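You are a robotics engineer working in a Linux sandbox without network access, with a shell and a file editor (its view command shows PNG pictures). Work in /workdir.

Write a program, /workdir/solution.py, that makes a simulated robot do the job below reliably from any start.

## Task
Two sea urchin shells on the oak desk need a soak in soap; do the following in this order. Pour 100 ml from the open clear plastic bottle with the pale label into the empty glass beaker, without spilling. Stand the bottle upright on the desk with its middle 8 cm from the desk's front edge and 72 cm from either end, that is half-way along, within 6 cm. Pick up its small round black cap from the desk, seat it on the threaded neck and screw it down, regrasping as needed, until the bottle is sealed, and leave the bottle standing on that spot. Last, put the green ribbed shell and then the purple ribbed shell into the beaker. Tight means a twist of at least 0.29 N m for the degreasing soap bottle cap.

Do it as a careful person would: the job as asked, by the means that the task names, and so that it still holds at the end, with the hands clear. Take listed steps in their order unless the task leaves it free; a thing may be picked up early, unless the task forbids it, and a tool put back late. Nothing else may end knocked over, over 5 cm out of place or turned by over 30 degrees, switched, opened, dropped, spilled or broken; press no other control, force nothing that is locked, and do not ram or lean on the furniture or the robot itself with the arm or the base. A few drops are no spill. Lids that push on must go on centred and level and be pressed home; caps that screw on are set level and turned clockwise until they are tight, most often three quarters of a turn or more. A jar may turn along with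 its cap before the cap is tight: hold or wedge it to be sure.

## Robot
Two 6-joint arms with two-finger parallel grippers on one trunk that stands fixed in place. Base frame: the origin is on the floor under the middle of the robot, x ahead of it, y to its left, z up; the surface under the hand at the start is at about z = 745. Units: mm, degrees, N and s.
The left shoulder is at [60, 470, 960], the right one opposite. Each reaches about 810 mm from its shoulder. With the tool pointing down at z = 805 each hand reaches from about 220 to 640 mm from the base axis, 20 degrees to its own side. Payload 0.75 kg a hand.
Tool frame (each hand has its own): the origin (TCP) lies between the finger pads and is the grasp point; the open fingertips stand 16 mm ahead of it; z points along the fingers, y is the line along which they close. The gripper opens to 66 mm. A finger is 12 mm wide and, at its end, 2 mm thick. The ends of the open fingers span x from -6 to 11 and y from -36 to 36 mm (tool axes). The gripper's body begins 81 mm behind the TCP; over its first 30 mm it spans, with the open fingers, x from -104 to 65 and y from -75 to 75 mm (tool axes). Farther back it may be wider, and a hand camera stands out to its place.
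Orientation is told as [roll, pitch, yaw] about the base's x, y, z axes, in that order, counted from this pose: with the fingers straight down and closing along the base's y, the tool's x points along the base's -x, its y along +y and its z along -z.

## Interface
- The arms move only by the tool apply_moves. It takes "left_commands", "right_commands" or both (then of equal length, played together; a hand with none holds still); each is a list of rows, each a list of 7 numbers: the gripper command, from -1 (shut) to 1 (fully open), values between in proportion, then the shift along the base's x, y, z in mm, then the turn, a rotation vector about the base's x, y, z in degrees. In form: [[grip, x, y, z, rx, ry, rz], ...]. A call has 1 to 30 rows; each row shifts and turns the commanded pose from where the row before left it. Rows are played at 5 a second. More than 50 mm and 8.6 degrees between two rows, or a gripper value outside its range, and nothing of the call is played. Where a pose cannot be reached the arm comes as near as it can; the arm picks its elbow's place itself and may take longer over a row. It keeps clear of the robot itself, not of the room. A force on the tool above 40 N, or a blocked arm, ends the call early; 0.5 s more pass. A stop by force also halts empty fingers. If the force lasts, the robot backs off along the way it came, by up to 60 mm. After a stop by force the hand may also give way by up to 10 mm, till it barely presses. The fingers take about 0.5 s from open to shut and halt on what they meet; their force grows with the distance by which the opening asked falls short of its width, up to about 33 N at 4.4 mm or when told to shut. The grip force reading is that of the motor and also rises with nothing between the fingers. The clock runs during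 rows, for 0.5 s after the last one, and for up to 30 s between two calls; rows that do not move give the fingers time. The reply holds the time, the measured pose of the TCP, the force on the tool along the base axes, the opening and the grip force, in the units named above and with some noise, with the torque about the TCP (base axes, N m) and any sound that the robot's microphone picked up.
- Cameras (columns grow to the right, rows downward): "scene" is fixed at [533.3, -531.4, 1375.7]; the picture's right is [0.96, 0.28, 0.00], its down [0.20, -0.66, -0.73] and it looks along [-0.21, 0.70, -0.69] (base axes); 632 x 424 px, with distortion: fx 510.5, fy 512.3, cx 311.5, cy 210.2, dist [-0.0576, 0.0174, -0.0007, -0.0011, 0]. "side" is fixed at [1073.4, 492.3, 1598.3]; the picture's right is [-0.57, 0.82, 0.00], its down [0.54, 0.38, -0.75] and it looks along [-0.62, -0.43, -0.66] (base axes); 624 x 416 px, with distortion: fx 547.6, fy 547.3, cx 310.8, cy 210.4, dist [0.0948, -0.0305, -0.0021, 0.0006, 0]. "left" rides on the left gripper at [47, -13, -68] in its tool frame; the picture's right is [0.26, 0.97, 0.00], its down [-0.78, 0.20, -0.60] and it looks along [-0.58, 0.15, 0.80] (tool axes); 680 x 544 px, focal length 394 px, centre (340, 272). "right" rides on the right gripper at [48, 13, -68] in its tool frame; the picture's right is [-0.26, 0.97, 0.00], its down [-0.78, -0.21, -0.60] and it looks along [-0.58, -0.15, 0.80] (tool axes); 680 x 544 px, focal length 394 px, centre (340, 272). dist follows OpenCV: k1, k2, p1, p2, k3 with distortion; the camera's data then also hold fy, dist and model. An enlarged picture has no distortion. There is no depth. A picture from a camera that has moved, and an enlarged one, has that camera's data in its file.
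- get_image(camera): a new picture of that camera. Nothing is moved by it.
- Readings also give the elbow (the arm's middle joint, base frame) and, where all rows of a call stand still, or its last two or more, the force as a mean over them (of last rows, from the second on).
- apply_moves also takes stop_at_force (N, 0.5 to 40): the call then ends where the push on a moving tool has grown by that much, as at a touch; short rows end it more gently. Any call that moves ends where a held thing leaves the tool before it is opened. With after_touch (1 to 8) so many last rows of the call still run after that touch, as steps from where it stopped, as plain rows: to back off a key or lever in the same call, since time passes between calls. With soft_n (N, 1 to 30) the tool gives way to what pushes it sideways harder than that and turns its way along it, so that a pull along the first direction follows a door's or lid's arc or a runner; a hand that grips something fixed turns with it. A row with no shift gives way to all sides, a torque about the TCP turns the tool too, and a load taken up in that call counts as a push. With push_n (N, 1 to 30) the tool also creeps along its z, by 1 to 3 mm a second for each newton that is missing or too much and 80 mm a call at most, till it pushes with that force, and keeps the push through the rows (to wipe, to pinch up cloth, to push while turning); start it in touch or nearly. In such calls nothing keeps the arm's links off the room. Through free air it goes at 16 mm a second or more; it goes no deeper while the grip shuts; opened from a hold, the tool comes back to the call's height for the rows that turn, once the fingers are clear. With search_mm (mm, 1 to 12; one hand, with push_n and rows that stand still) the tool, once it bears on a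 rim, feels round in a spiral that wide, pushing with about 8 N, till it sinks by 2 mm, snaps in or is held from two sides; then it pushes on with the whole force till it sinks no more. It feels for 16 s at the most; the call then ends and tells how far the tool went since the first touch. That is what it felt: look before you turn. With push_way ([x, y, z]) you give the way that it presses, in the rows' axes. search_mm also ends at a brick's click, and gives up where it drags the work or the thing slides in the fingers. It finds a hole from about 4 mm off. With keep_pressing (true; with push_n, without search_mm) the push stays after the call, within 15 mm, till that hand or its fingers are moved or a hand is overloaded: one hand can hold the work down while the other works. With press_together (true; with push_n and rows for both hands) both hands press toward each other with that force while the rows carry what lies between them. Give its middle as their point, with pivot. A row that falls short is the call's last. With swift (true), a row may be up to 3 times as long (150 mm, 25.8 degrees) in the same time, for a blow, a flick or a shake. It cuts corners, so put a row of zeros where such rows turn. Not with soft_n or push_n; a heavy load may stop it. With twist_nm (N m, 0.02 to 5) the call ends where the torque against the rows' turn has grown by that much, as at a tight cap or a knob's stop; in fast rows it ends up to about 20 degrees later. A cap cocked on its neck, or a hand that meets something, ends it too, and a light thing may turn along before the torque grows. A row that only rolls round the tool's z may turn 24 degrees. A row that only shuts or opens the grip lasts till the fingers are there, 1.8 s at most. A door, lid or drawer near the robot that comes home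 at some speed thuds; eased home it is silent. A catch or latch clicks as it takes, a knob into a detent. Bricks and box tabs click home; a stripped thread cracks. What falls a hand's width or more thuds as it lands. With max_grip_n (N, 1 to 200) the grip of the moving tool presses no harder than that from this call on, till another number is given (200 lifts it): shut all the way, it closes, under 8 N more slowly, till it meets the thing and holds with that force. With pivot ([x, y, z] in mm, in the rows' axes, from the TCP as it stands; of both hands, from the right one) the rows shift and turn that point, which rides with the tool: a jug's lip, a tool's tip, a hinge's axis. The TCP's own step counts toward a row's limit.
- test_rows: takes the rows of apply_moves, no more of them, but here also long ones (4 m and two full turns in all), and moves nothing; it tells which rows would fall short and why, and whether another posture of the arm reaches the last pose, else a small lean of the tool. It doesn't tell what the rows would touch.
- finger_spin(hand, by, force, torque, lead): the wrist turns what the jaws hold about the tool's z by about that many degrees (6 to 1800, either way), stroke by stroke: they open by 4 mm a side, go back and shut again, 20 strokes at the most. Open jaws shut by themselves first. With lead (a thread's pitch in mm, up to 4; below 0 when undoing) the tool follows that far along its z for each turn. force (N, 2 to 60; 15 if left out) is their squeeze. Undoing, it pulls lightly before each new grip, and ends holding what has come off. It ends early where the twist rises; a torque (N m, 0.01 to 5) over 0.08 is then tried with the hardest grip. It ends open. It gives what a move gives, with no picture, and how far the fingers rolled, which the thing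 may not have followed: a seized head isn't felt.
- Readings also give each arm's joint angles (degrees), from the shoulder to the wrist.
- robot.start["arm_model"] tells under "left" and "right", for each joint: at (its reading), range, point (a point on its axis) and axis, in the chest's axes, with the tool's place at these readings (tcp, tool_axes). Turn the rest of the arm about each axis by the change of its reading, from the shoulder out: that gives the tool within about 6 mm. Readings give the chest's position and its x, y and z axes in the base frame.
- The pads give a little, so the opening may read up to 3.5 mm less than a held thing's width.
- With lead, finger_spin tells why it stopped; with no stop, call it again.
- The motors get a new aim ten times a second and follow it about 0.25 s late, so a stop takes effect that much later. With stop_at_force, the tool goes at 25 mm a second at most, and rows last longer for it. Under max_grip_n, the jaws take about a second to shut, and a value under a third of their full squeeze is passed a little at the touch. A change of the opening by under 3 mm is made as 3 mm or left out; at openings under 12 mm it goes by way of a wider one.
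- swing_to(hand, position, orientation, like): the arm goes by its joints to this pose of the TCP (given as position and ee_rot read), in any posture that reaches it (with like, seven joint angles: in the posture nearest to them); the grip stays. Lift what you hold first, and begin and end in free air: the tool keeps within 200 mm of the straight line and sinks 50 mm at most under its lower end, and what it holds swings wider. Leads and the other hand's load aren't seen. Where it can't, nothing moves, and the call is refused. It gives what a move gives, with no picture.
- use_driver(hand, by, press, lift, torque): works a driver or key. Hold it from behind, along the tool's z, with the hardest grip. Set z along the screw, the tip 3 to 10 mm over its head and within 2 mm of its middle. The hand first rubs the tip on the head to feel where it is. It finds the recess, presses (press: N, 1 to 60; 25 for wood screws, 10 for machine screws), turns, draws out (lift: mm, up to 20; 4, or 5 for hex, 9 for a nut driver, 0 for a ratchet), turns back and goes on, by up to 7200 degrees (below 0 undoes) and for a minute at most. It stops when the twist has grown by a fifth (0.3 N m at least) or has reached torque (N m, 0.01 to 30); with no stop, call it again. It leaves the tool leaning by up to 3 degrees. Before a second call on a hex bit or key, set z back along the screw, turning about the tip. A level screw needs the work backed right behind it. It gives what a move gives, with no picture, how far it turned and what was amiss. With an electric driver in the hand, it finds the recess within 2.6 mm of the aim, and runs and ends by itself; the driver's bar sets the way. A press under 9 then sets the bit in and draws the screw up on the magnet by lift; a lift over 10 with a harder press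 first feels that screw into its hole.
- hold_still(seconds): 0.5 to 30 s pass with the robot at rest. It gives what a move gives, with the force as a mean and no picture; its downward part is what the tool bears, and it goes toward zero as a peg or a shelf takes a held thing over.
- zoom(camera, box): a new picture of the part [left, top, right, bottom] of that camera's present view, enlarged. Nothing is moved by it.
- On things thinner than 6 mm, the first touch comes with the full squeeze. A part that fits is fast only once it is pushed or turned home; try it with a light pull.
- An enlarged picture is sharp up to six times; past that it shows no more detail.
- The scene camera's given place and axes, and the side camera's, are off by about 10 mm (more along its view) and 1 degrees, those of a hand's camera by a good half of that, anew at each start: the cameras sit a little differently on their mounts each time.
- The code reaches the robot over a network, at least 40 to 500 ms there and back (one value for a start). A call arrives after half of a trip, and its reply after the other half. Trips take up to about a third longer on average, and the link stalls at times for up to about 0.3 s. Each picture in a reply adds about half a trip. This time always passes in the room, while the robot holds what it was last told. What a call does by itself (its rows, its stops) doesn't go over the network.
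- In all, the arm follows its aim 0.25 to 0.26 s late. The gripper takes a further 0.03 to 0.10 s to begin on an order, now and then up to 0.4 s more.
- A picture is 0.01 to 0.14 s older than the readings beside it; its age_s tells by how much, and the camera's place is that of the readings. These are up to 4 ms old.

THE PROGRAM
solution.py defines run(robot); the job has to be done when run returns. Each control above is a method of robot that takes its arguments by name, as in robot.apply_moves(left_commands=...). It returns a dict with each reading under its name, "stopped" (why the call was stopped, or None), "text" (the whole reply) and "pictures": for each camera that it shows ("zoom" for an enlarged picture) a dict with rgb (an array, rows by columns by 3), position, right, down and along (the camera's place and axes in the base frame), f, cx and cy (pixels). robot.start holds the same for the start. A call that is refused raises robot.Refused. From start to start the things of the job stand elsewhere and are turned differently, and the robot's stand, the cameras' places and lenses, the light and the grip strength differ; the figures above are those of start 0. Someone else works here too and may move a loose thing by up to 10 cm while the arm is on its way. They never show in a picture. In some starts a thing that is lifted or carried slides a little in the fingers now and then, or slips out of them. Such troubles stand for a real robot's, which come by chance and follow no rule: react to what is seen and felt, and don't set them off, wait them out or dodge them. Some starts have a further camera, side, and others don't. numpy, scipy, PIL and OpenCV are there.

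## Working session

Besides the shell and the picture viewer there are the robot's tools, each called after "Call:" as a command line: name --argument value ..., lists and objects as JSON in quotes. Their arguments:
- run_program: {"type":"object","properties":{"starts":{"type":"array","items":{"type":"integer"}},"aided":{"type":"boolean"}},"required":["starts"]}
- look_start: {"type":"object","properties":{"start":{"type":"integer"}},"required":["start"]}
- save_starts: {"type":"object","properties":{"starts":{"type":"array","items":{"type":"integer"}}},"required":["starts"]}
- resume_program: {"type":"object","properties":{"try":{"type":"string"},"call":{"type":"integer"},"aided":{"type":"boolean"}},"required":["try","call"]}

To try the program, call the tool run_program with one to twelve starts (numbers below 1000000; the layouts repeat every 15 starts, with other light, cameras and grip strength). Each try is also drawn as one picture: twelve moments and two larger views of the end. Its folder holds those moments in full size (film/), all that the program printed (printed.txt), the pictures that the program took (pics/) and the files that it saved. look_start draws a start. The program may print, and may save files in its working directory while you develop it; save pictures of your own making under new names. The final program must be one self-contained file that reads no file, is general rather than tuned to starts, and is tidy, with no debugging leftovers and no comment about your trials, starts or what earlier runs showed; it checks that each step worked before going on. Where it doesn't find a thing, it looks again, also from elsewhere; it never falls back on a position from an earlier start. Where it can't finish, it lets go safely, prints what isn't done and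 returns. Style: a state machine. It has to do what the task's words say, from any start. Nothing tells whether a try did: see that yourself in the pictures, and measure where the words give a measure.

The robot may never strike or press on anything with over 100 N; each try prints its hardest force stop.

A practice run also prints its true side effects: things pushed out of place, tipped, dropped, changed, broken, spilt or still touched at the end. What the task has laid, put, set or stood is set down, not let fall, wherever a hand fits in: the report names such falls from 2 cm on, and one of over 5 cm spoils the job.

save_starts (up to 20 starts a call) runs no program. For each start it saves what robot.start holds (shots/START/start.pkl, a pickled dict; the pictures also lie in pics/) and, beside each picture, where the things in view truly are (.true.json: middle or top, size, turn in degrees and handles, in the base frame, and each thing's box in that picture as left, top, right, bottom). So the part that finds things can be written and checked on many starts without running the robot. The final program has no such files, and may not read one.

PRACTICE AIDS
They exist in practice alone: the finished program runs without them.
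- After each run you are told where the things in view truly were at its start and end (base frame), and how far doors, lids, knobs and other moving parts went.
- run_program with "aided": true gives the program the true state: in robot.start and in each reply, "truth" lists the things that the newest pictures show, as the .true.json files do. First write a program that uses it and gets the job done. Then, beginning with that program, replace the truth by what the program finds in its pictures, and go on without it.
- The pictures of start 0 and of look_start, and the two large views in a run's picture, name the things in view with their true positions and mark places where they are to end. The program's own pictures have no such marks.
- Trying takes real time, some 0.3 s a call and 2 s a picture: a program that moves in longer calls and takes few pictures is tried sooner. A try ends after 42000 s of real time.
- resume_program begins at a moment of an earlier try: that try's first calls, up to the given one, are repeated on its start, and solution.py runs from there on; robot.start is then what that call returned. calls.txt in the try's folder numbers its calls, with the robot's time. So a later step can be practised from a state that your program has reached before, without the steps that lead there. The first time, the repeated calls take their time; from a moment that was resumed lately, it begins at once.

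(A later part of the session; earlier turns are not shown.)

```bash
cd /workdir; cat src/p90_job.py src/p80_pour.py
```

```text
# ---------------------------------------------------------------------------
# The job
# ---------------------------------------------------------------------------

SHELLS = ("green shell", "purple shell")
POURING, STANDING = "pour the soap", "stand the bottle on its spot"
CAPPING, SOAKING = "screw the cap down", "put the {} into the beaker"
SPOT_PLAY = (22.0, 38.0)    # the bottle may be stood so far off the spot, to be in reach
SPOT_LIMIT = 47.0           # found farther off than this, it is stood anew
# A pose out of reach or a blank picture may also show as an error of the numerics.
TROUBLES = (Setback, ValueError, IndexError, cv2.error)


class Job(Handler):
    """The state machine. Each state is a method that gives the name of the next one, or
    raises a Setback; then the hands recover and the state is tried again."""

    # Where a state needs a thing in the hand: the state that fetches it.
    FETCHED_BY = {"aim_bottle": "take_bottle", "pour": "take_bottle",
                  "stand_bottle": "take_bottle", "seat_cap": "take_cap",
                  "pass_shell": "take_shell", "drop_shell": "take_shell"}
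    MOST_VISITS = 12        # to any one state

    def __init__(self, robot):
        super().__init__(robot)
        self.to_do = [POURING, STANDING, CAPPING, *map(SOAKING.format, SHELLS)]
        self.shells = list(SHELLS)
        self.holds_tried = np.zeros(2 * len(POURING_HOLDS))
        self.holder = None      # the arm that steadies the bottle
        self.pouring = self.cap_way = self.capping = self.relay = None

    def run(self, state="survey"):
        visits, trouble = collections.Counter(), None
        while state != "done":
            visits[state] += 1
            if visits[state] > self.MOST_VISITS:
                self.give_up()
                break
            try:
                if trouble:
                    state = self.recover(state, trouble)
                self.checkpoint(state)
                state, trouble = getattr(self, state)(), None
            except TROUBLES as setback:
                print(f"Setback in {state}: {setback}")
                log(f"SETBACK in {state}: {setback}")
                trouble = setback
        print("Not done: " + "; ".join(self.to_do) if self.to_do else "The job is done.")

    @property
    def carrier(self):
        return next((arm for arm in self.arms if arm.hold), None)

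    def tick_off(self, step):
        self.to_do = [other for other in self.to_do if other != step]

    @property
    def busy(self):
        return [arm for arm in self.arms if arm.hold or arm is self.holder]

    def recover(self, state, trouble):
        """Clears the empty hands away, lays down what has slid, finds what is missing, and
        gives the state to go on in."""
        missing = trouble.name if isinstance(trouble, Missing) else None
        if self.carrier and self.carrier.hold.name == missing:
            self.withdraw(self.carrier)
        self.end_pouring(rise=70.0 * (missing == "beaker"))
        for arm in self.arms:
            if arm not in self.busy:
                self.withdraw(arm)
        if self.carrier and (isinstance(trouble, BadHold) or not self.carrier.hold.trusted
                             or state in self.FETCHED_BY.values()):
            self.put_back(self.carrier)
        if missing in SHELLS and state != "take_shell":
            return "check_shell"
        if missing and not self.search(missing, self.busy):
            raise Setback(f"the {missing} was not found")
        if self.carrier:
            return {"pour": "aim_bottle", "screw_cap": "seat_cap"}.get(state, state)
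        if state == "screw_cap" and "cap" in self.world.places:
            return "take_cap"
        return self.FETCHED_BY.get(state, state)

    def end_pouring(self, rise=0.0):
        """Turns the bottle upright again, so much higher than it was, if it is tilted."""
        pouring = self.pouring
        if pouring and pouring.tilt:
            if self.carrier:
                pouring.swing(0.0, rise)
                self.carrier.hold.stripes = None        # the soap stands lower now
            pouring.tilt = 0.0

    def give_up(self):
        """Sets down what is held and clears the hands."""
        with contextlib.suppress(*TROUBLES):
            self.end_pouring()
            if self.carrier:
                self.put_back(self.carrier)
        for arm in sorted(self.arms, key=lambda arm: arm is self.holder):
            with contextlib.suppress(*TROUBLES):
                self.withdraw(arm)

    def survey(self):
        """Calibrates the arms, and finds the things and the desk."""
        self.calibrate()
        log("errors", *[np.r_[a.zero, a.mount] for a in self.arms])
        self.find_things()
        self.find_desk()
        for name in SHAPES:
            if name not in self.world.places and not self.search(name):
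                raise Setback(f"the {name} was not found")
        self.recalibrate()
        self.find_things()
        self.calibration = None
        log("errors", *[np.r_[a.zero, a.mount] for a in self.arms])
        return "take_bottle"

    def feet(self):
        """Places for the bottle, on or near the asked spot, each with the cost of the work
        that is left to do round it."""
        spot = np.r_[self.world.desk.spot[:2], self.world.top]
        for foot in np.vstack([spot, *(spot + circle(radius, 8) for radius in SPOT_PLAY)]):
            world = self.world.imagined("bottle", foot)
            cost = (level_distance(foot, spot) / 14.0) ** 2
            if CAPPING in self.to_do:
                cost += least_cost(cap_ways(world, foot))
            for name in self.shells:
                cost += min(least_cost(best_grasp(world, arm, name, world.places[name])
                                       for arm in self.arms), 200.0)
            yield foot, cost

    def standing(self, arm, hold, feet):
        """The best way to stand the bottle, held like this, on one of feet."""
        return min((grasp_at(self.world, arm, hold, foot, cost) for foot, cost in feet),
                   key=lambda way: way.cost)

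    def take_bottle(self):
        world, ways, feet = self.world, [], list(self.feet())
        foot, to_pour = world.places["bottle"], POURING in self.to_do
        for k, (arm, hold) in enumerate(itertools.product(self.arms, POURING_HOLDS)):
            cost = 25.0 * self.holds_tried[k] + self.standing(arm, hold, feet).cost
            if to_pour:
                cost += least_cost(pour_ways(world, arm, hold, foot))
            ways.append(grasp_at(world, arm, hold, foot, cost))
        way = cheapest(ways, "take the bottle")
        if to_pour:
            self.locate("beaker", way.arm)
        self.pick_up(way)
        self.holds_tried += [other is way for other in ways]
        self.ring("lifted", way.arm)
        return "aim_bottle" if to_pour else "stand_bottle"

    def aim_bottle(self):
        arm = self.carrier
        for way in pour_ways(self.world, arm, arm.hold, arm.pose[0]):
            self.pouring = Pouring(self, arm, way, self.pouring)
            if self.pouring.watchable():
                self.pouring.aim()
                return "pour"
        raise BadHold("there is no way to pour")

    def pour(self):
        pouring = self.pouring
        pouring.fill()
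        self.tick_off(POURING)
        print(f"Poured {pouring.content:.0f} ml.")
        self.end_pouring()
        self.keep("gend", pouring.picture()); log("end read", pouring.gauge.read(self.kept["gend"])); self.kept["bk"] = pouring.beaker; self.ring("poured", self.carrier)
        self.park(pouring.watcher)
        return "stand_bottle"

    def stand_bottle(self):
        arm = self.carrier
        self.check_hold(arm)
        way = cheapest([self.standing(arm, arm.hold, self.feet())], "stand the bottle", BadHold)
        self.set_down(arm, way.foot, way.azimuth)
        self.park(arm)
        return "steady_bottle" if CAPPING in self.to_do else "inspect"

    def steady_bottle(self):
        """One hand takes hold of the standing bottle, after the other has measured its place."""
        places = self.world.places
        ways = [way for way in cap_ways(self.world, places["bottle"]) if np.isfinite(way.cost)]
        if not ways or level_distance(places["bottle"], self.world.desk.spot) > SPOT_LIMIT:
            return "take_bottle"
        self.cap_way = way = cheapest(ways, "cap the bottle")
        log("cap way", way.cost, way.steadying.arm.name, way.steadying.azimuth, way.hold.axis, way.hold.bend, way.stroke[[0, -1]])
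        holder = way.steadying.arm
        self.locate("bottle", self.other(holder))
        seen = places["bottle"]
        self.park(self.other(holder))
        self.grasp(way.steadying)
        log("holder less capper", places["bottle"] - seen, way.steadying.hold.point(holder.pose) - seen)
        if level_distance(places["bottle"], seen) < 7.0:
            places["bottle"] = np.r_[seen[:2], places["bottle"][2]]
        self.holder = holder
        self.tick_off(STANDING)
        return "take_cap"

    def take_cap(self):
        capper = self.other(self.holder)
        way = grasp_at(self.world, capper, self.cap_way.hold, self.world.places["cap"],
                       crowd=self.world.crowd(capper))
        if not np.isfinite(way.cost):
            return "free_bottle"
        self.pick_up(way)
        return "seat_cap"

    def seat_cap(self):
        capping = Capping(self, self.carrier, self.cap_way.stroke)
        capping.seat()
        self.capping = capping
        return "screw_cap"

    def screw_cap(self):
        self.capping.screw()
        self.tick_off(CAPPING)
        self.shapes["bottle"] = CAPPED_BOTTLE
        return "free_bottle"

    def free_bottle(self):
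        for arm in (self.other(self.holder), self.holder):
            self.withdraw(arm)
        self.holder = None
        return "steady_bottle" if CAPPING in self.to_do else "take_shell"

    def take_shell(self):
        if self.shells[0] not in self.world.places:
            return "check_shell"
        way = cheapest(shell_ways(self.world, self.shells[0]), f"take the {self.shells[0]}")
        arm, self.relay = way.grasp.arm, way.relay
        log("shell way", self.shells[0], arm.name, way.cost, way.grasp.hold.axis, way.relay and way.relay.foot)
        self.park(self.other(arm))
        if self.relay is None:
            self.locate("beaker", arm)
        self.pick_up(way.grasp)
        return "drop_shell" if self.relay is None else "pass_shell"

    def pass_shell(self):
        """Lays the shell down within the other hand's reach."""
        self.set_down(self.carrier, self.relay.foot, self.relay.azimuth)
        return "take_shell"

    def drop_shell(self):
        """Lowers the shell into the beaker as far as the fingers fit, and lets it go."""
        arm, places = self.carrier, self.world.places
        hold, opening = arm.hold, arm.width + RELEASE_PLAY
        drop = cheapest(drops(self.world, arm, hold), "reach the beaker", BadHold)
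        place = places["beaker"] + release_place(hold, drop.axes, opening)
        self.go(arm, arm.kin.inverse(place + HOVER * UP, drop.axes, drop.bend), within=2.0)
        self.check_hold(arm)
        view = self.look(arm)
        hold.foot = hold.foot + self.shift_in_hand(arm, view)
        places["beaker"] = self.confirm("beaker", [view])
        place = places["beaker"] + release_place(hold, drop.axes, opening)
        self.ease(arm, place + 18.0 * UP, drop.axes)
        self.confirm("beaker", [self.look(arm)])
        self.ease(arm, place, drop.axes)
        self.check_hold(arm)
        arm.hold = None
        self.set_grip(arm, opening)
        self.glide(arm, place + HOVER * UP, speed=8.0)
        self.set_grip(arm, FULL_OPENING)
        return "check_shell"

    def check_shell(self):
        """Looks for the shell in the beaker and, if it is not there, on the desk."""
        name, beaker = self.shells[0], self.world.places["beaker"]
        for arm in sorted(self.arms, key=lambda arm: level_distance(arm.pose[0], beaker)):
            view = self.look_at(arm, beaker + 70.0 * UP, *CLOSE_SIGHTS, ("beaker",))
            if view and shows_afloat(view, name, beaker):
                self.keep("after" + name[0], view)
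                self.world.places.pop(name, None)
                self.tick_off(SOAKING.format(self.shells.pop(0)))
                return "take_shell" if self.shells else "inspect"
            self.park(arm)
        if not self.search(name):
            raise Setback(f"the {name} was not found")
        return "take_shell"

    def inspect(self):
        """Checks that the capped bottle is still on its spot, and clears the hands."""
        places = self.world.places
        arms = sorted(self.arms, key=lambda arm: level_distance(arm.pose[0], places["bottle"]))
        self.park(arms[1])
        self.locate("bottle", arms[0])
        self.park(arms[0])
        if level_distance(places["bottle"], self.world.desk.spot) > SPOT_LIMIT:
            self.to_do = [STANDING]
            return "take_bottle"
        self.tick_off(STANDING)
        return "done"


def run(robot):
    Job(robot).run()


# ---------------------------------------------------------------------------
# Pouring
# ---------------------------------------------------------------------------

# For each tilt, where the lip goes: how far short of the beaker's axis, how far over its rim.
TILTS = (0.0, 20.0, 40.0, 55.0, 65.0, 75.0, 85.0, 100.0)
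LIP_SHORT = (88.0, 66.0, 42.0, 24.0, 14.0, 12.0, 11.0, 9.0)
LIP_OVER = (98.0, 98.0, 89.0, 70.0, 52.0, 33.0, 22.0, 17.0)
POURING_HOLDS = [Hold.planned("bottle", dip, 75.0, (0.0, 0.0, -5.0), -1.0) for dip in (16.0, 23.0)]


def pour_pose(hold, beaker, azimuth, side, tilt):
    """The tool's pose for the bottle tilted to the hand's left (side 1) or right (-1)."""
    tilt = np.asarray(tilt, float)
    frame = axis_turn(2, azimuth)
    axes = frame @ axis_turn(0, -side * tilt) @ hold.upright
    lip = hold.foot + np.array([0.0, side * NECK_RADIUS, BOTTLE_HEIGHT]) @ hold.upright
    short, over = (np.interp(tilt, TILTS, table)[..., None] for table in (LIP_SHORT, LIP_OVER))
    aim = beaker + (SHAPES["beaker"].height + over) * UP - side * short * frame[..., 1]
    return aim - axes @ lip, axes


@dataclass
class PourWay:
    cost: float
    azimuth: float
    side: float


def pour_ways(world, arm, hold, start):
    """Ways to tilt the bottle, brought from start, over the beaker; the best come first."""
    beaker, ways = world.places["beaker"], []
    azimuths, awkward = azimuths_for(arm, beaker, 50.0)
    for side in (1.0, -1.0):
        places, axes = pour_pose(hold, beaker, azimuths[:, None], side, np.arange(0.0, 105.0, 8.0))
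        joints = arm.kin.inverse(places, axes, hold.bend)
        in_sight = 3.0 * side * arm.side        # the bottle had best be beyond the watcher
        cost = awkward + in_sight + 0.02 * level_distance(places[:, 0], start) + np.maximum(
            way_cost(world, arm, joints, 5.0, opening=58.0, load=NO_LOAD, ignore=("bottle",)),
            way_cost(world, arm, joints, 8.0, opening=58.0, load=hold.load,
                     ignore=("bottle", "beaker")))
        ways += [PourWay(*way, side) for way in zip(cost, azimuths) if np.isfinite(way[0])]
    return sorted(ways, key=lambda way: way.cost)


class Gauge:
    """Reads the beaker's content in the pictures of a camera that stands still.

    On the near wall the glass bottom shows as two thin bright lines, where the dark soap
    begins. The surface shows as one, or as a step if it mirrors something bright. On the
    far wall the soap's dark or its blue ends at the height of the surface."""

    RADIUS, ML_PER_MM = 32.85, 3.39
    STEP = 0.2
    HEIGHTS = np.arange(-8.0, 66.0, STEP)

    def __init__(self, foot):
        self.foot = foot
        self.bottom_seen = np.zeros_like(self.HEIGHTS)      # the best sign of it at each height

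    def walls(self, view):
        """Log colours on the near and on the far wall, along slightly slanted level lines:
        by height, slant and spoke."""
        across = np.linspace(-1.0, 1.0, 33)
        spokes = self.RADIUS * heading(bearing(self.foot - view.origin) + 42.0 * across)
        heights = self.HEIGHTS[:, None, None] + np.outer(np.linspace(-3.0, 3.0, 25), across)
        rungs = self.foot + heights[..., None] * UP
        logs = np.log(cv2.GaussianBlur(view.rgb.astype(np.float32), (0, 0), 1.0) + 8.0)
        return [sampled(logs, view.project(points).reshape(len(rungs), -1, 2)).reshape(rungs.shape)
                for points in (rungs - spokes, rungs + spokes)]

    def above(self, values, height):
        return values.take(np.arange(len(values)) + round(height / self.STEP), axis=0, mode="clip")

    @staticmethod
    def share(contrast):
        """About what share of each line's spokes has a clear contrast."""
        return np.nan_to_num(np.tanh(contrast / 0.15)).clip(0.0).mean(axis=-1)

    def fall(self, values):
        """How much the values fall from just under each height to just over it."""
        return self.above(values, -0.8) - self.above(values, 0.8)

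    def read(self, view):
        """The content in ml; 0 while there is no more than a puddle."""
        near, far = self.walls(view)
        grey, heights = near.mean(axis=-1), self.HEIGHTS
        ridge = grey - np.maximum(self.above(grey, -0.8), self.above(grey, 0.8))
        step = np.minimum(grey, self.above(grey, 1.6)) - self.above(grey, -0.8)
        line, edge = self.share(ridge), self.share(np.maximum(ridge, 0.5 * step))
        begins = self.share(0.3 * self.fall(near[..., 0])).max(axis=1)
        red, _, blue = np.moveaxis(self.fall(far), -1, 0)
        ends = self.share(np.maximum(-red - 0.03, 0.5 * (blue - red) - 0.05)).max(axis=1)
        bottom_seen = np.maximum(self.bottom_seen, (line + self.above(line, -1.4)).max(axis=1)
                                 + ndimage.maximum_filter1d(begins, 9))
        bottom = heights[(bottom_seen * (np.abs(heights - 3.0) < 8.0)).argmax()]
        surface = (0.7 * line + 0.3 * edge).max(axis=1) + 0.5 * ndimage.maximum_filter1d(ends, 21)
        surface *= (heights > bottom + 6.5) & (heights < 62.0)
        content = self.ML_PER_MM * (heights[surface.argmax()] - bottom) * (surface.max() > 0.81)
        if content > 45.0:          # a puddle's rim may pass for the bottom
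            self.bottom_seen = bottom_seen
        return content


class Pouring:
    """One pour, watched by the other hand's camera.

    The soap clings in the neck until the bottle is tipped some degrees past the tilt at
    which it stops running. So the bottle is tipped slowly until the first gush comes;
    for the rest it is tipped briefly too far and left at the tilt that gives the amount."""

    FIRST_TILT, LAST_TILT = 76.0, 104.0
    BLIND_TILT = 95.0               # with nothing seen by then, the watcher looks from elsewhere
    ML_PER_DEGREE = 10.5
    CLING = 7.5                     # degrees from where it stops to where it starts anew
    FIRST_GUSH, CLOSE_ENOUGH = 26.0, 6.0

    def __init__(self, crew, arm, way, before=None):
        """If a pour was broken off, before is that one."""
        self.crew, self.arm, self.way = crew, arm, way
        self.watcher = crew.other(arm)
        self.beaker = crew.world.places["beaker"]
        self.tilt = self.content = 0.0
        self.stops_at = before.stops_at if before else 0.0
        self.blind_sights = before.blind_sights if before else []
        self.soap_seen = before.soap_seen if before else False
        self.width = self.overview = self.gauge = None
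        self.reads = []

    def pose(self, tilt):
        return pour_pose(self.arm.hold, self.beaker, self.way.azimuth, self.way.side, tilt)

    def joints(self, tilts):
        return self.arm.kin.inverse(*self.pose(tilts), self.arm.hold.bend)

    def crowd(self):
        """Balls over all that the pouring arm sweeps through."""
        return self.crew.world.balls(self.arm, self.joints(np.arange(0.0, 105.0, 13.0)))

    def vantages(self):
        """The watcher's postures, the best first: near, low, and with oak behind the beaker."""
        world, target = self.crew.world, self.beaker + 30.0 * UP
        joints, eyes = world.vantages(self.watcher, target, (230, 280, 340, 400, 470),
                                      (15, 20, 26, 33), ("beaker",), self.crowd(), 34.0)
        sights = unit(target - eyes)
        cost = (np.abs(np.degrees(np.arcsin(-sights[:, 2])) - 20.0)
                + 0.06 * np.linalg.norm(target - eyes, axis=1)
                + 25.0 * (sights @ world.desk.inward).clip(0.0)
                + 0.04 * joint_distance(joints, self.watcher.joints)
                + sum(50.0 * (sights @ blind > 0.95) for blind in self.blind_sights))
        return joints[np.argsort(cost)]

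    def watchable(self):
        """Whether the watcher can check the beaker's place from above, then watch it fill."""
        rim = self.beaker + SHAPES["beaker"].height * UP
        above, _ = self.crew.world.vantages(self.watcher, rim, *RIM_SIGHTS, ("beaker",),
                                            self.crowd())
        return len(above) > 10 and len(self.vantages()) > 10

    def picture(self):
        corners = np.vstack([circle(42.0, 12) + self.beaker + z * UP for z in (-5.0, 90.0)])
        return self.crew.zoom(self.overview, corners)

    def swing(self, tilt, rise=0.0):
        """Turns the bottle to this tilt; once under way, it also rises by so much."""
        tilts = np.linspace(self.tilt, tilt, int(abs(tilt - self.tilt) / 4.0) + 2)[1:]
        places, axes = self.pose(tilts)
        places += np.outer(np.interp(np.abs(tilts - self.tilt), (4.0, 20.0), (0.0, rise)), UP)
        path = self.arm.kin.inverse(places, axes, self.arm.hold.bend)
        self.crew.follow(self.arm, path, speed=20.0, rest=3)
        self.tilt = tilt

    def tip(self, *tilts):
        """Plays one row for each tilt, if the bottle still sits in the fingers as it did."""
        if abs(self.arm.width - self.width) > 1.6:
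            raise BadHold("the bottle has slid in the fingers")
        self.crew.send(self.arm, self.arm.orders_along(self.joints(np.array(tilts))))
        self.tilt = tilts[-1]

    def await_calm(self):
        """Reads the beaker's content once nothing more is running into it."""
        for _ in range(12):
            view = self.picture()
            before, self.content = self.content, self.gauge.read(view)
            self.crew.keep("g%d" % self.crew.robot.count, view); self.reads.append(round(self.content))
            if abs(self.content - before) < 2.0:
                return
            self.crew.pause(1.0)

    def check_places(self):
        """Has the watcher check that the beaker is still there, and that the bottle sits in
        the fingers as it was gripped. Gives the beaker's place as the watcher sees it."""
        crew, arm = self.crew, self.arm
        foot = arm.hold.point(arm.pose)
        bottle, view = crew.measure("bottle", foot, self.watcher, SLANT_SIGHTS,
                                    crew.world.balls(arm, arm.joints, load=NO_LOAD))
        log("watcher sees bottle", None if bottle is None else bottle - foot); crew.keep("collar", view)
        beaker, _ = crew.measure("beaker", self.beaker, self.watcher, RIM_SIGHTS, self.crowd())
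        log("watcher sees", None if beaker is None else beaker - self.beaker)
        if beaker is None:
            raise Missing("beaker")
        if level_distance(beaker, self.beaker) > 12.0:
            crew.world.places["beaker"] = beaker
            raise Setback("the beaker has been moved")
        expected = [foot, foot + beaker - self.beaker]      # the arms' measures differ a little
        if bottle is None or level_distance(expected, bottle).min() > 9.0:
            raise BadHold("the bottle has slid in the fingers")
        self.width = arm.width
        return beaker

    def aim(self):
        """Brings the bottle's mouth over the beaker, and takes the watcher to where it has a
        good sight of the beaker's lower half."""
        crew = self.crew
        crew.carry(self.arm, *self.pose(0.0))
        crew.ring("carried", self.arm)
        seen = self.check_places()
        self.swing(self.FIRST_TILT)
        crew.settle(self.arm, self.joints(self.tilt), 1.0)
        crew.ring("tilted", self.arm)
        rim = circle(60.0, 8) + seen + SHAPES["beaker"].height * UP
        crew.confirm("beaker", [crew.zoom(crew.look(self.watcher), rim)], foot=seen)
        crew.go(self.watcher, self.vantages()[0], within=3.0)
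        self.overview, self.gauge = crew.look(self.watcher), Gauge(seen)

    def shun_sight(self):
        """Notes that the watcher cannot read the level from where it is."""
        self.blind_sights.append(unit(self.beaker + 30.0 * UP - self.overview.origin))

    def fill(self):
        """Pours until the beaker holds the amount; what it holds is then in content."""
        self.await_calm()
        limit = min(self.BLIND_TILT + 3.0 * len(self.blind_sights), self.LAST_TILT)
        while self.content < self.FIRST_GUSH and self.tilt < limit and not self.soap_seen:
            self.tip(*[self.tilt + 1.0] * 3)
            self.await_calm()
            self.stops_at = max(self.stops_at, self.tilt)
        log("first gush", self.tilt, self.reads); self.reads = []
        if self.content < self.FIRST_GUSH:
            self.shun_sight()
            raise Setback("no soap is seen in the beaker")
        if self.tilt < self.stops_at - 2.0:
            self.swing(self.stops_at - 2.0)
        if self.content < POUR_ML - 35.0:
            rest = self.stops_at + (POUR_ML - 12.0 - self.content) / self.ML_PER_DEGREE
            self.gush(max(self.stops_at + self.CLING, rest), 3, rest)
        cling = self.CLING
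        while self.content < POUR_ML - self.CLOSE_ENOUGH:
            if self.stops_at > self.LAST_TILT or cling > 2.0 * self.CLING:
                raise Setback("no more soap comes")
            cling += 0.7 * (self.gush(self.stops_at + cling, 1, self.stops_at - 2.0) < 2.5)

    def gush(self, peak, rows, rest):
        """Tips the bottle to peak for so many rows, then back to rest; gives the gain in ml."""
        before = self.content
        self.soap_seen |= before > 35.0
        self.tip((self.tilt + peak) / 2.0, *[peak] * rows, (peak + rest) / 2.0, rest, rest)
        self.await_calm()
        log("tip", "%.1f %.1f %.1f" % (self.stops_at, peak - self.stops_at, rest), rows, self.reads); self.reads = []
        if self.content < before - 10.0:
            self.shun_sight()
            raise Missing("beaker", "no longer shows what was in it")
        self.stops_at += (self.content - before) / self.ML_PER_DEGREE
        return self.content - before
```

```bash
cd /workdir; cat src/p70_crew.py src/p75_hold.py src/p78_handle.py
```

```text
# ---------------------------------------------------------------------------
# Moving among the things, and keeping track of them
# ---------------------------------------------------------------------------

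# The left hand's survey poses (x, y, z, azimuth, dip); the right hand's are their mirror.
SURVEY = [(330, 300, 1090, -30, 105), (330, 120, 1080, 20, 100), (450, 180, 1000, 100, 95),
          (350, 420, 1100, 45, 80), (300, 200, 1000, 0, 60), (330, 30, 980, -30, 80),
          (380, 260, 990, -85, 55), (400, 100, 1040, -90, 95), (470, 170, 1000, -170, 90),
          (420, 250, 980, -20, 100)]
# From how far (mm) and how steeply (degrees) things are looked at.
CLOSE_SIGHTS = (170.0, 220.0, 280.0, 350.0, 430.0), (42.0, 55.0, 70.0, 85.0)
RIM_SIGHTS = (220.0, 280.0, 350.0, 430.0, 520.0, 600.0), (35.0, 45.0, 55.0, 70.0, 85.0)
SLANT_SIGHTS = (220.0, 280.0, 350.0, 430.0, 520.0), (26.0, 35.0, 45.0, 52.0)
FAR_SIGHTS = (330.0, 390.0, 450.0), (55.0, 70.0, 85.0)
HIGH_SIGHTS = (280.0, 340.0, 400.0, 460.0), (35.0, 45.0, 60.0, 75.0)
WORK_AREA = np.array([(215.0, -460.0), (760.0, 500.0)])


def around(place, reach):
    return place[:2] - reach, place[:2] + reach


class Crew(Rig):
    """Both arms with their knowledge of the desk."""

    def __init__(self, robot):
        super().__init__(robot)
        self.world = World(self.arms)
        self.calibration = None     # kept while the survey lasts
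        self.shapes = dict(SHAPES)

    def go(self, arm, joints, within=None):
        """Takes the arm to this posture through free air."""
        path = self.world.route(arm, joints)
        if path is None:
            raise Setback(f"the {arm.name} arm has no free way")
        self.follow(arm, path, rest=3)
        if within:
            self.settle(arm, joints, within)

    def park(self, arm):
        if joint_distance(arm.joints, arm.home) > 5.0:
            self.go(arm, arm.home)

    def glide(self, arm, place, axes=None, speed=12.0, rest=2):
        """Moves the tool straight to a pose, with no regard to what it may touch."""
        poses = [arm.pose, (place, arm.pose[1] if axes is None else axes)]
        path = arm.kin.straight(poses, np.sign(arm.joints[4]))
        if np.isnan(path).any():
            raise Setback(f"the {arm.name} arm cannot reach that far")
        self.follow(arm, path, speed, rest)

    def look_at(self, arm, target, distances, elevations, ignore=(), unlike=(), crowd=None):
        """A picture of target from a near vantage, away from those of the views in unlike."""
        joints, eyes = self.world.vantages(arm, target, distances, elevations, ignore, crowd)
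        cost = (joint_distance(joints, arm.joints) + 0.5 * np.linalg.norm(eyes - target, axis=1)
                + 400.0 * (0.8 - unit(eyes - target)[:, 2]).clip(0.0)
                + 3.0 * (BENT_ELBOW - joints[:, 2]).clip(0.0))
        for view in unlike:
            likeness = unit(eyes - target) @ unit(view.origin - target)
            cost += np.interp(likeness, (0.6, 0.95, 1.0), (0.0, 100.0, 400.0))
        return self.look_from(arm, joints[np.argsort(cost)[:4]])

    def look_from(self, arm, postures):
        """A picture from the first of these postures that the arm can get to, or None."""
        for joints in postures:
            path = self.world.route(arm, joints)
            if path is not None:
                self.follow(arm, path, rest=4)
                arm.learn()
                return self.look(arm)
        return None

    def nearest_first(self, place):
        return sorted(self.arms, key=lambda arm: level_distance(arm.kin.shoulder, place))

    def calibrate(self):
        """Takes the survey's pictures, and calibrates the arms by them."""
        self.calibration = Calibration(self.arms)
        for arm in self.arms:
            self.park(arm)
        for arm in self.arms:
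            for x, y, z, azimuth, dip in SURVEY:
                joints = arm.kin.inverse(np.array([x, arm.side * y, z], float),
                                         tool_axes(arm.side * azimuth, dip))
                self.follow(arm, [joints], speed=35.0, rest=4)
                arm.learn()
                self.calibration.add(self.look(arm))
            self.follow(arm, [arm.home], speed=35.0)
        if self.calibration.solve() < 200:
            raise Setback("the hands' pictures share too few spots")

    def recalibrate(self):
        """Adds pictures of the things' part of the desk to the calibration, each from the
        posture, well over the things, that is least like those used so far."""
        target = np.mean(list(self.world.places.values()), axis=0)
        for arm in self.arms:
            joints, _ = self.world.vantages(arm, target, *HIGH_SIGHTS, ignore=SHAPES)
            centres, radii, _ = self.world.balls(arm, joints)
            height = (centres[..., 2] - radii).min(axis=1) - self.world.top
            joints = joints[(height > BOTTLE_HEIGHT + 25.0) & (joints[:, 2] > BENT_ELBOW)]
            used = [view.motor for view in self.calibration.views if view.arm is arm]
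            for _ in joints[:6]:
                used.append(joints[joint_distance(joints[:, None], used).min(axis=1).argmax()])
                view = self.look_from(arm, used[-1:])
                if view:
                    self.calibration.add(view)
            self.park(arm)
        self.calibration.solve()

    def spot(self, name, views, foot_z, area=WORK_AREA, free=LEVEL):
        """Where the views show the thing standing at this height, or None."""
        shape, best, found = self.shapes[name], 0.0, None
        for rough, score in scan(shape, views, *area, foot_z + shape.height):
            centre, fit, seen = refine(shape, views, rough, free=free)
            log("spot", name, len(views), centre, "%.2f %.2f %.1f" % (score, fit, seen))
            if (fit > (shape.least_fit if seen > 1.5 else shape.sure_fit) and seen > 0.7
                    and score * fit > best and self.world.plausible(name, centre)):
                best, found = score * fit, centre - shape.height * UP
        return found

    def find_things(self):
        """Looks for all things in the survey's pictures, and notes the desk's height."""
        world, views = self.world, self.calibration.views[:2 * len(SURVEY)]
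        for name in SHAPES:
            foot = self.spot(name, views, world.top, free=np.eye(3))
            if foot is not None:
                world.places[name] = foot
                world.top = np.median([foot[2] for foot in world.places.values()])
        if not world.places:
            raise Setback("none of the things was found")

    def search(self, name, busy=()):
        """Looks for the thing from higher up: round its last place, then all over the desk."""
        world, views = self.world, []
        last = world.places.get(name)
        tour = [] if last is None else [(last, around(last, 160.0))] * 3
        tour += [(world.desk.point(along, depth), WORK_AREA) for depth in (200.0, 110.0, 280.0)
                 for along in (40.0, -120.0, 200.0, -280.0)]
        for target, area in tour:
            for arm in self.nearest_first(target):
                view = None if arm in busy else self.look_at(arm, target, *FAR_SIGHTS, (name,),
                                                             views[-2:])
                if view:
                    views.append(view)
                    self.park(arm)
                    for some in (views[-1:], views[-3:]):
                        foot = self.spot(name, some, world.top, area)
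                        if foot is not None:
                            world.places[name] = foot
                            return True
                    break
        return False

    def measure(self, name, foot, arm, sights=CLOSE_SIGHTS, crowd=None):
        """Where this arm's camera sees the thing that should be at foot (None if it does
        not), and the last picture that it took."""
        shape, views, found = self.shapes[name], [], None
        centre = foot + shape.height * UP
        while found is None and len(views) < 3:
            view = self.look_at(arm, centre, *sights, (name,), views, crowd)
            if view is None:
                raise Setback(f"the {arm.name} hand gets no sight of the {name}")
            if np.linalg.norm(view.origin - centre) > 250.0:
                close = self.zoom(view, centre + circle(shape.radius + 30.0, 8))
                found = self.spot(name, [close], foot[2], around(foot, 15.0))
                if found is not None:
                    return found, close
            views.append(view)
            found = self.spot(name, [view], foot[2], around(foot, 130.0))
            if found is None and len(views) > 1:
                found = self.spot(name, views, foot[2], around(foot, 130.0))
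        return found, views[-1]

    def locate(self, name, arm):
        """Notes the thing's place as this arm's camera sees it, and gives the picture."""
        noted = self.world.places[name]
        foot, view = self.measure(name, noted, arm)
        if foot is None:
            raise Missing(name)
        self.world.places[name] = foot
        if level_distance(foot, noted) > 20.0:
            raise Setback(f"the {name} has been moved")
        return view

    def find_desk(self):
        """Finds the front edge, then looks along it until an end of it is clear."""
        things = np.array(list(self.world.places.values()))
        views = self.calibration.views
        point, inward = front_edge(views, things, self.world.top)
        self.world.desk = Desk(point + SPOT_DEPTH * inward, inward)
        along = np.cross(UP, inward)
        point = point + along * ((things.mean(axis=0) - point) @ along)
        for out in (750.0, -750.0, 880.0, -880.0, 620.0, -620.0):
            target = point + out * along
            arm = self.nearest_first(target)[0]
            view = self.look_at(arm, target, (430, 520, 610, 700), (42, 50, 60, 75))
            if view:
                views.append(view)
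                self.park(arm)
                middle, sure = edge_middle(views, point, inward)
                log("desk", out, middle + SPOT_DEPTH * inward, sure)
                if sure:
                    self.world.desk.spot = middle + SPOT_DEPTH * inward
                    return
        raise Setback("the ends of the desk were not found")


# ---------------------------------------------------------------------------
# Ways to hold things
# ---------------------------------------------------------------------------

# Balls (height, radius) along the axis of each thing that is carried.
CARRIED = {"bottle": [(20, 32), (50, 32), (80, 32), (104, 30), (128, 21), (148, 18)],
           "cap": [(8, 18)], "green shell": [(12, 20)], "purple shell": [(12, 21)]}
# The squeeze for each thing, and the least and the most that the opening then reads.
GRIPS = {"bottle": (200.0, 46.0, 61.5), "cap": (14.0, 27.0, 37.0),
         "green shell": (6.0, 33.0, 45.0), "purple shell": (6.0, 35.0, 47.0)}
FULL_OPENING = 66.0
APPROACH = 65.0             # the last, straight part of the way to a thing
LIFT = 32.0                 # things are carried this far over the desk where they can be
SLIDE = 30.0                # allowed for when a thing has slid in the fingers


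@dataclass
class Hold:
    """How a thing sits in the fingers."""
    name: str
    upright: np.ndarray     # the tool's axes when it stands upright, at azimuth 0
    foot: np.ndarray        # the middle of its foot, tool axes
    bend: float             # the posture of the wrist
    taken_from: np.ndarray | None = None
    stripes: np.ndarray | None = None       # how the bottle's wall looked at the last check
    trusted: bool = True                    # no longer, once the thing is being put back

    @classmethod
    def planned(cls, name, dip, height, gripped_at, bend):
        """The thing's axis, at this height, passes through gripped_at (tool axes)."""
        upright = tool_axes(0.0, dip)
        return cls(name, upright, np.array(gripped_at) - height * (UP @ upright), bend)

    @property
    def axis(self):
        return UP @ self.upright

    @property
    def load(self):
        return np.array([np.r_[self.foot + z * self.axis, r] for z, r in CARRIED[self.name]])

    def pose(self, foot, azimuth):
        """The tool's pose that stands the thing's foot there."""
        axes = axis_turn(2, azimuth) @ self.upright
        return foot - axes @ self.foot, axes

    def point(self, pose, height=0.0):
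        """Where the thing's axis is at this height, for this pose of the tool."""
        return pose[0] + pose[1] @ (self.foot + height * self.axis)

    def azimuth(self, axes):
        return bearing((axes @ self.upright.T)[..., 0])


def fingertip_holds(name):
    """Holds of a low thing from above, each with a cost that grows with the hand's slant."""
    return [(Hold.planned(name, dip, SHAPES[name].height, (2.0, 0.0, 11.0), bend),
             (90.0 - dip) / 6.0)
            for dip in (90.0, 82.0, 74.0, 66.0, 58.0, 52.0) for bend in (1.0, -1.0)]


def azimuths_for(arm, place, spread=60.0):
    """Directions in which the hand may point at this place, and how awkward each is."""
    offsets = np.arange(-spread, spread + 1.0, 5.0)
    return bearing(place - arm.kin.shoulder) + offsets, (offsets / 25.0) ** 2


def way_cost(world, arm, joints, least=6.0, **options):
    """How poor each way (a row of postures) is; infinite if it is blocked or jerky."""
    room = world.room(arm, joints, low=True, **options).min(axis=-1)
    smooth = np.abs(np.diff(joints, axis=-2)).max(axis=(-1, -2)) < 40.0
    stretch = ((62.0 - joints[..., 2].min(axis=-1)).clip(0.0) / 7.0) ** 2
    bend = np.abs(joints[..., 4] - arm.zero[4]).min(axis=-1)
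    cost = ((30.0 - room).clip(0.0) / 6.0) ** 2 + stretch + (17.0 - bend).clip(0.0) / 2.0
    return np.where(smooth & (room > least) & (bend > LEAST_BEND), cost, np.inf)


def approaches(world, arm, hold, foot, **options):
    """Azimuths from which the open hand can reach the thing along its z, and their costs."""
    azimuths, cost = azimuths_for(arm, foot, 60.0 if hold.name == "bottle" else 100.0)
    place, axes = hold.pose(foot, azimuths[:, None])
    joints = arm.kin.inverse(place - np.linspace(0.0, APPROACH, 4)[:, None] * axes[..., 2], axes,
                             hold.bend)
    cost += way_cost(world, arm, joints, opening=FULL_OPENING, load=NO_LOAD, ignore=(hold.name,),
                     **options)
    return azimuths, cost if world.fits(hold.name, foot) else cost + np.inf


@dataclass
class Grasp:
    cost: float
    arm: Arm
    hold: Hold
    foot: np.ndarray
    azimuth: float


def grasp_at(world, arm, hold, foot, extra=0.0, **options):
    """The best way for this arm to have this hold on a thing that stands at foot."""
    azimuths, costs = approaches(world, arm, hold, foot, **options)
    return Grasp(costs.min() + extra, arm, hold, foot, azimuths[costs.argmin()])


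def least_cost(ways):
    return min((way.cost for way in ways), default=np.inf)


def cheapest(ways, what, failure=Setback):
    best = min(ways, key=lambda way: way.cost, default=None)
    if best is None or not np.isfinite(best.cost):
        raise failure(f"there is no way to {what}")
    return best


def carrying_path(world, arm, place, axes):
    """Postures that take the held thing, upright and as low as it can go, to this pose of
    the tool: up, across or round what is in the way, and down. None if there is no way."""
    (start, start_axes), hold = arm.pose, arm.hold
    crowd = world.crowd(arm)
    halfway = from_rotvec(to_rotvec(axes @ start_axes.T) / 2.0) @ start_axes
    aside = np.cross(UP, unit((place - start) * [1, 1, 0]))
    lowest = max(start[2], place[2], world.top + LIFT - (axes @ hold.foot)[2])
    best, best_cost = None, np.inf
    for rise, detour in zip(*grid((0, 20, 45, 75, 110, 150), (0, 50, -50, 100, -100, 160, -160))):
        if 0.1 * rise + 0.01 * abs(detour) < best_cost:
            via = (start + place) / 2.0 + detour * aside
            level = [(np.r_[point[:2], lowest + rise], turn)
                     for point, turn in ((start, start_axes), (via, halfway), (place, axes))]
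            path = arm.kin.straight([(start, start_axes), *level, (place, axes)], hold.bend)
            room = world.room(arm, path, low=True, crowd=crowd)
            wanted = min(room[0], room[-1], 22.0) - 2.0
            cost = 0.1 * rise + 0.01 * abs(detour) + max(wanted - room.min(), 0.0)
            if (room.min() > max(min(wanted, 8.0), -50.0) and cost < best_cost
                    and np.abs(np.diff(path, axis=0)).max() < 20.0
                    and np.abs(path[:, 4] - arm.zero[4]).min() > LEAST_BEND - 1.0):
                best, best_cost = path, cost
    return best


# ---------------------------------------------------------------------------
# Picking up and setting down
# ---------------------------------------------------------------------------

def wall_stripes(view, pose, hold):
    """The level edges (the soap's surface, the label and its print) that the hand's own view
    shows on the held bottle's near wall, in rows half a millimetre apart."""
    spokes = circle(29.5, 120, hold.axis)
    spokes = np.roll(spokes, 15 - np.argmax(spokes @ view.arm.camera), axis=0)[:30]
    points = hold.foot + np.arange(30.0, 98.0, 0.5)[:, None, None] * hold.axis + spokes
    wall = sampled(tones(view), view.project(pose[0] + points @ pose[1].T))
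    edges = np.nan_to_num(np.tanh((wall[3:] - wall[:-3]) / (0.4, 0.08, 0.08)))
    edges = ndimage.gaussian_filter(edges, (1.5, 6.0, 0.0))
    edges -= ndimage.gaussian_filter1d(edges, 10.0, axis=0)
    edges *= np.abs(edges)
    return edges / (np.linalg.norm(edges) + 1e-9)


def have_shifted(before, after):
    """Whether two sets of stripes match clearly better when shifted by over 7 mm."""
    shifts = np.arange(-14, 80)
    match = np.array([np.sum(np.roll(before, -shift, axis=0) * after) for shift in shifts])
    log("stripes", shifts[match.argmax()] / 2, "%.2f %.2f" % (match[shifts <= 14].max(), match[shifts > 14].max()))
    return match[shifts > 14].max() > 2.0 * match[shifts <= 14].max() + 0.04


class Handler(Crew):
    """A crew that also picks things up and sets them down."""

    def confirm(self, name, views, free=LEVEL, foot=None):
        """Checks that the views show the thing about where it is noted; gives its place."""
        shape = self.shapes[name]
        noted = (self.world.places[name] if foot is None else foot) + shape.height * UP
        centre, fit, seen = refine(shape, views, noted, free=free)
        log("confirm", name, len(views), centre - noted, "%.2f %.1f" % (fit, seen))
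        if fit < shape.least_fit or seen < 0.45:
            raise Missing(name)
        return centre - shape.height * UP

    def grasp(self, way):
        """Measures the thing's place, reaches for it and shuts the fingers on it."""
        arm, hold, places = way.arm, way.hold, self.world.places
        self.set_grip(arm, FULL_OPENING)
        afar = self.locate(hold.name, arm)
        place, axes = hold.pose(places[hold.name], way.azimuth)
        self.go(arm, arm.kin.inverse(place - APPROACH * axes[:, 2], axes, hold.bend), within=2.0)
        near = self.look(arm)
        self.confirm(hold.name, [near], near.axes.T[:2])
        if unit(near.origin - place) @ unit(afar.origin - place) < 0.9:
            places[hold.name] = self.confirm(hold.name, [afar, near], np.eye(3))
        else:
            places[hold.name] = self.confirm(hold.name, [near])
        place, axes = hold.pose(places[hold.name], way.azimuth)
        self.ease(arm, place - (45.0 if hold.name == "bottle" else 22.0) * axes[:, 2], axes)
        self.confirm(hold.name, [self.look(arm)], near.axes.T[:2])
        self.ease(arm, place - 6.0 * axes[:, 2], axes)      # settling must not meet the desk
        self.glide(arm, place, axes, speed=3.0)
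        self.squeeze(arm, hold.name)

    def pick_up(self, way):
        self.grasp(way)
        arm, foot = way.arm, self.world.places.pop(way.hold.name)
        place, axes = arm.pose
        centred = (foot - place) @ axes * [1.0, 0.0, 1.0]
        log("in hand less planned", centred - way.hold.foot)
        arm.hold = replace(way.hold, foot=centred, taken_from=foot)
        self.check_hold(arm)
        self.glide(arm, place + LIFT * UP, rest=3)
        arm.learn()
        self.check_hold(arm)

    def ease(self, arm, place, axes, within=1.0):
        """Glides slowly to a pose in free air and settles there."""
        self.glide(arm, place, axes, speed=8.0)
        self.settle(arm, arm.solve(place, axes), within)

    def squeeze(self, arm, name, force=None):
        usual, least, most = GRIPS[name]
        self.set_grip(arm, 0.0, force or usual)
        log("squeeze", name, arm.width, self.reply[arm.name + "_gripper_force"])
        if arm.width > most and name != "bottle":       # the fingertips may drag on the desk
            self.set_grip(arm, FULL_OPENING)
            self.glide(arm, arm.pose[0] + 2.5 * UP, speed=3.0)
            self.set_grip(arm, 0.0, force or usual)
            log("squeeze again", name, arm.width)
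        if not least < arm.width < most:
            raise Missing(name, "is not between the fingers")

    def check_hold(self, arm):
        """Checks that the thing is still in the fingers, and sits there as it did."""
        hold = arm.hold
        if arm.width < 10.0:
            raise Missing(hold.name, "has slipped out of the fingers")
        if not hold.trusted:
            return
        slid = arm.width < GRIPS[hold.name][1]
        if hold.name == "bottle" and not slid:
            before, hold.stripes = hold.stripes, wall_stripes(self.look(arm), arm.pose, hold)
            slid = before is not None and have_shifted(before, hold.stripes)
        if slid:
            raise BadHold(f"the {hold.name} has slid in the fingers")

    def shift_in_hand(self, arm, view):
        """How far the hand's own camera shows a small thing to be from its place in the
        fingers, tool axes. It is 0 if the picture does not tell."""
        hold, shape, (_, axes) = arm.hold, SHAPES[arm.hold.name], arm.pose
        expected = hold.point(arm.pose, shape.height)
        centre, fit, seen = refine(shape, [view], expected, axes @ hold.axis, axes.T[:2])
        log("in hand", hold.name, (centre - expected) @ axes, "%.2f %.1f" % (fit, seen))
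        return (centre - expected) @ axes * (fit > shape.sure_fit and seen > 0.3)

    def carry(self, arm, place, axes):
        """Takes the held thing to this pose of the tool, low over the desk if it can. The
        bottle goes in short legs, so that it is not dragged far if it slides down."""
        goal = arm.kin.inverse(place, axes, arm.hold.bend)
        path = carrying_path(self.world, arm, place, axes)
        if path is None:
            path = self.world.route(arm, goal)
        if path is None:
            raise BadHold(f"there is no free way for the {arm.hold.name}")
        legs = len(path) // 13 + 1 if arm.hold.name == "bottle" else 1
        for leg in np.array_split(path, legs):
            self.follow(arm, leg, speed=20.0, rest=3)
            self.check_hold(arm)
        self.settle(arm, goal, 1.5)

    def set_down(self, arm, foot, azimuth):
        """Lowers the held thing until the desk bears it, and lets go of it."""
        place, axes = arm.hold.pose(foot, azimuth)
        self.carry(arm, place + 26.0 * UP, axes)
        for height in np.arange(18.0, -2.0 * SLIDE - 15.0, -4.0):
            self.glide(arm, place + height * UP, axes, speed=4.0, rest=1)
            if (arm.pose[0] - place)[2] > height + 4.0:
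                break
        log("touched at", height, arm.pose[0] - place, arm.force)
        self.let_go(arm)

    def put_back(self, arm):
        """Sets the held thing, which may hang lower than it did, down on a near free place."""
        hold, here = arm.hold, arm.hold.point(arm.pose)
        feet = np.vstack([hold.taken_from, self.world.free_spots(hold.name)])
        ways = [grasp_at(self.world, arm, hold, foot, 0.2 * level_distance(foot, here),
                         crowd=self.world.crowd(arm)) for foot in feet]
        way = cheapest(ways, f"lay the {hold.name} down")
        if hold.trusted:
            slide = SLIDE if arm.width > GRIPS[hold.name][1] else 2.0 * SLIDE
            arm.hold = replace(hold, foot=hold.foot - slide * hold.axis, trusted=False)
        self.set_down(arm, way.foot, way.azimuth)

    def let_go(self, arm):
        """Opens the fingers and draws the hand back, noting the place of what it held."""
        if arm.hold:
            self.world.places[arm.hold.name] = np.r_[arm.hold.point(arm.pose)[:2], self.world.top]
            arm.hold = None
        self.set_grip(arm, FULL_OPENING)
        place, axes = arm.pose
        self.glide(arm, place - APPROACH * axes[:, 2])

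    def withdraw(self, arm):
        """Takes a hand that holds nothing back and up, out of the way of all things."""
        if joint_distance(arm.joints, arm.home) > 5.0:
            with contextlib.suppress(Setback):
                if arm.hold or arm.pose[0][2] < self.world.top + 200.0:
                    self.let_go(arm)
                    raised = arm.joints - [0.0, 15.0, 0.0, 0.0, 0.0, 0.0]
                    if self.world.room(arm, raised[None], crowd=self.world.crowd(arm)) > 10.0:
                        self.follow(arm, [raised])
            self.set_grip(arm, FULL_OPENING)
            self.park(arm)
```

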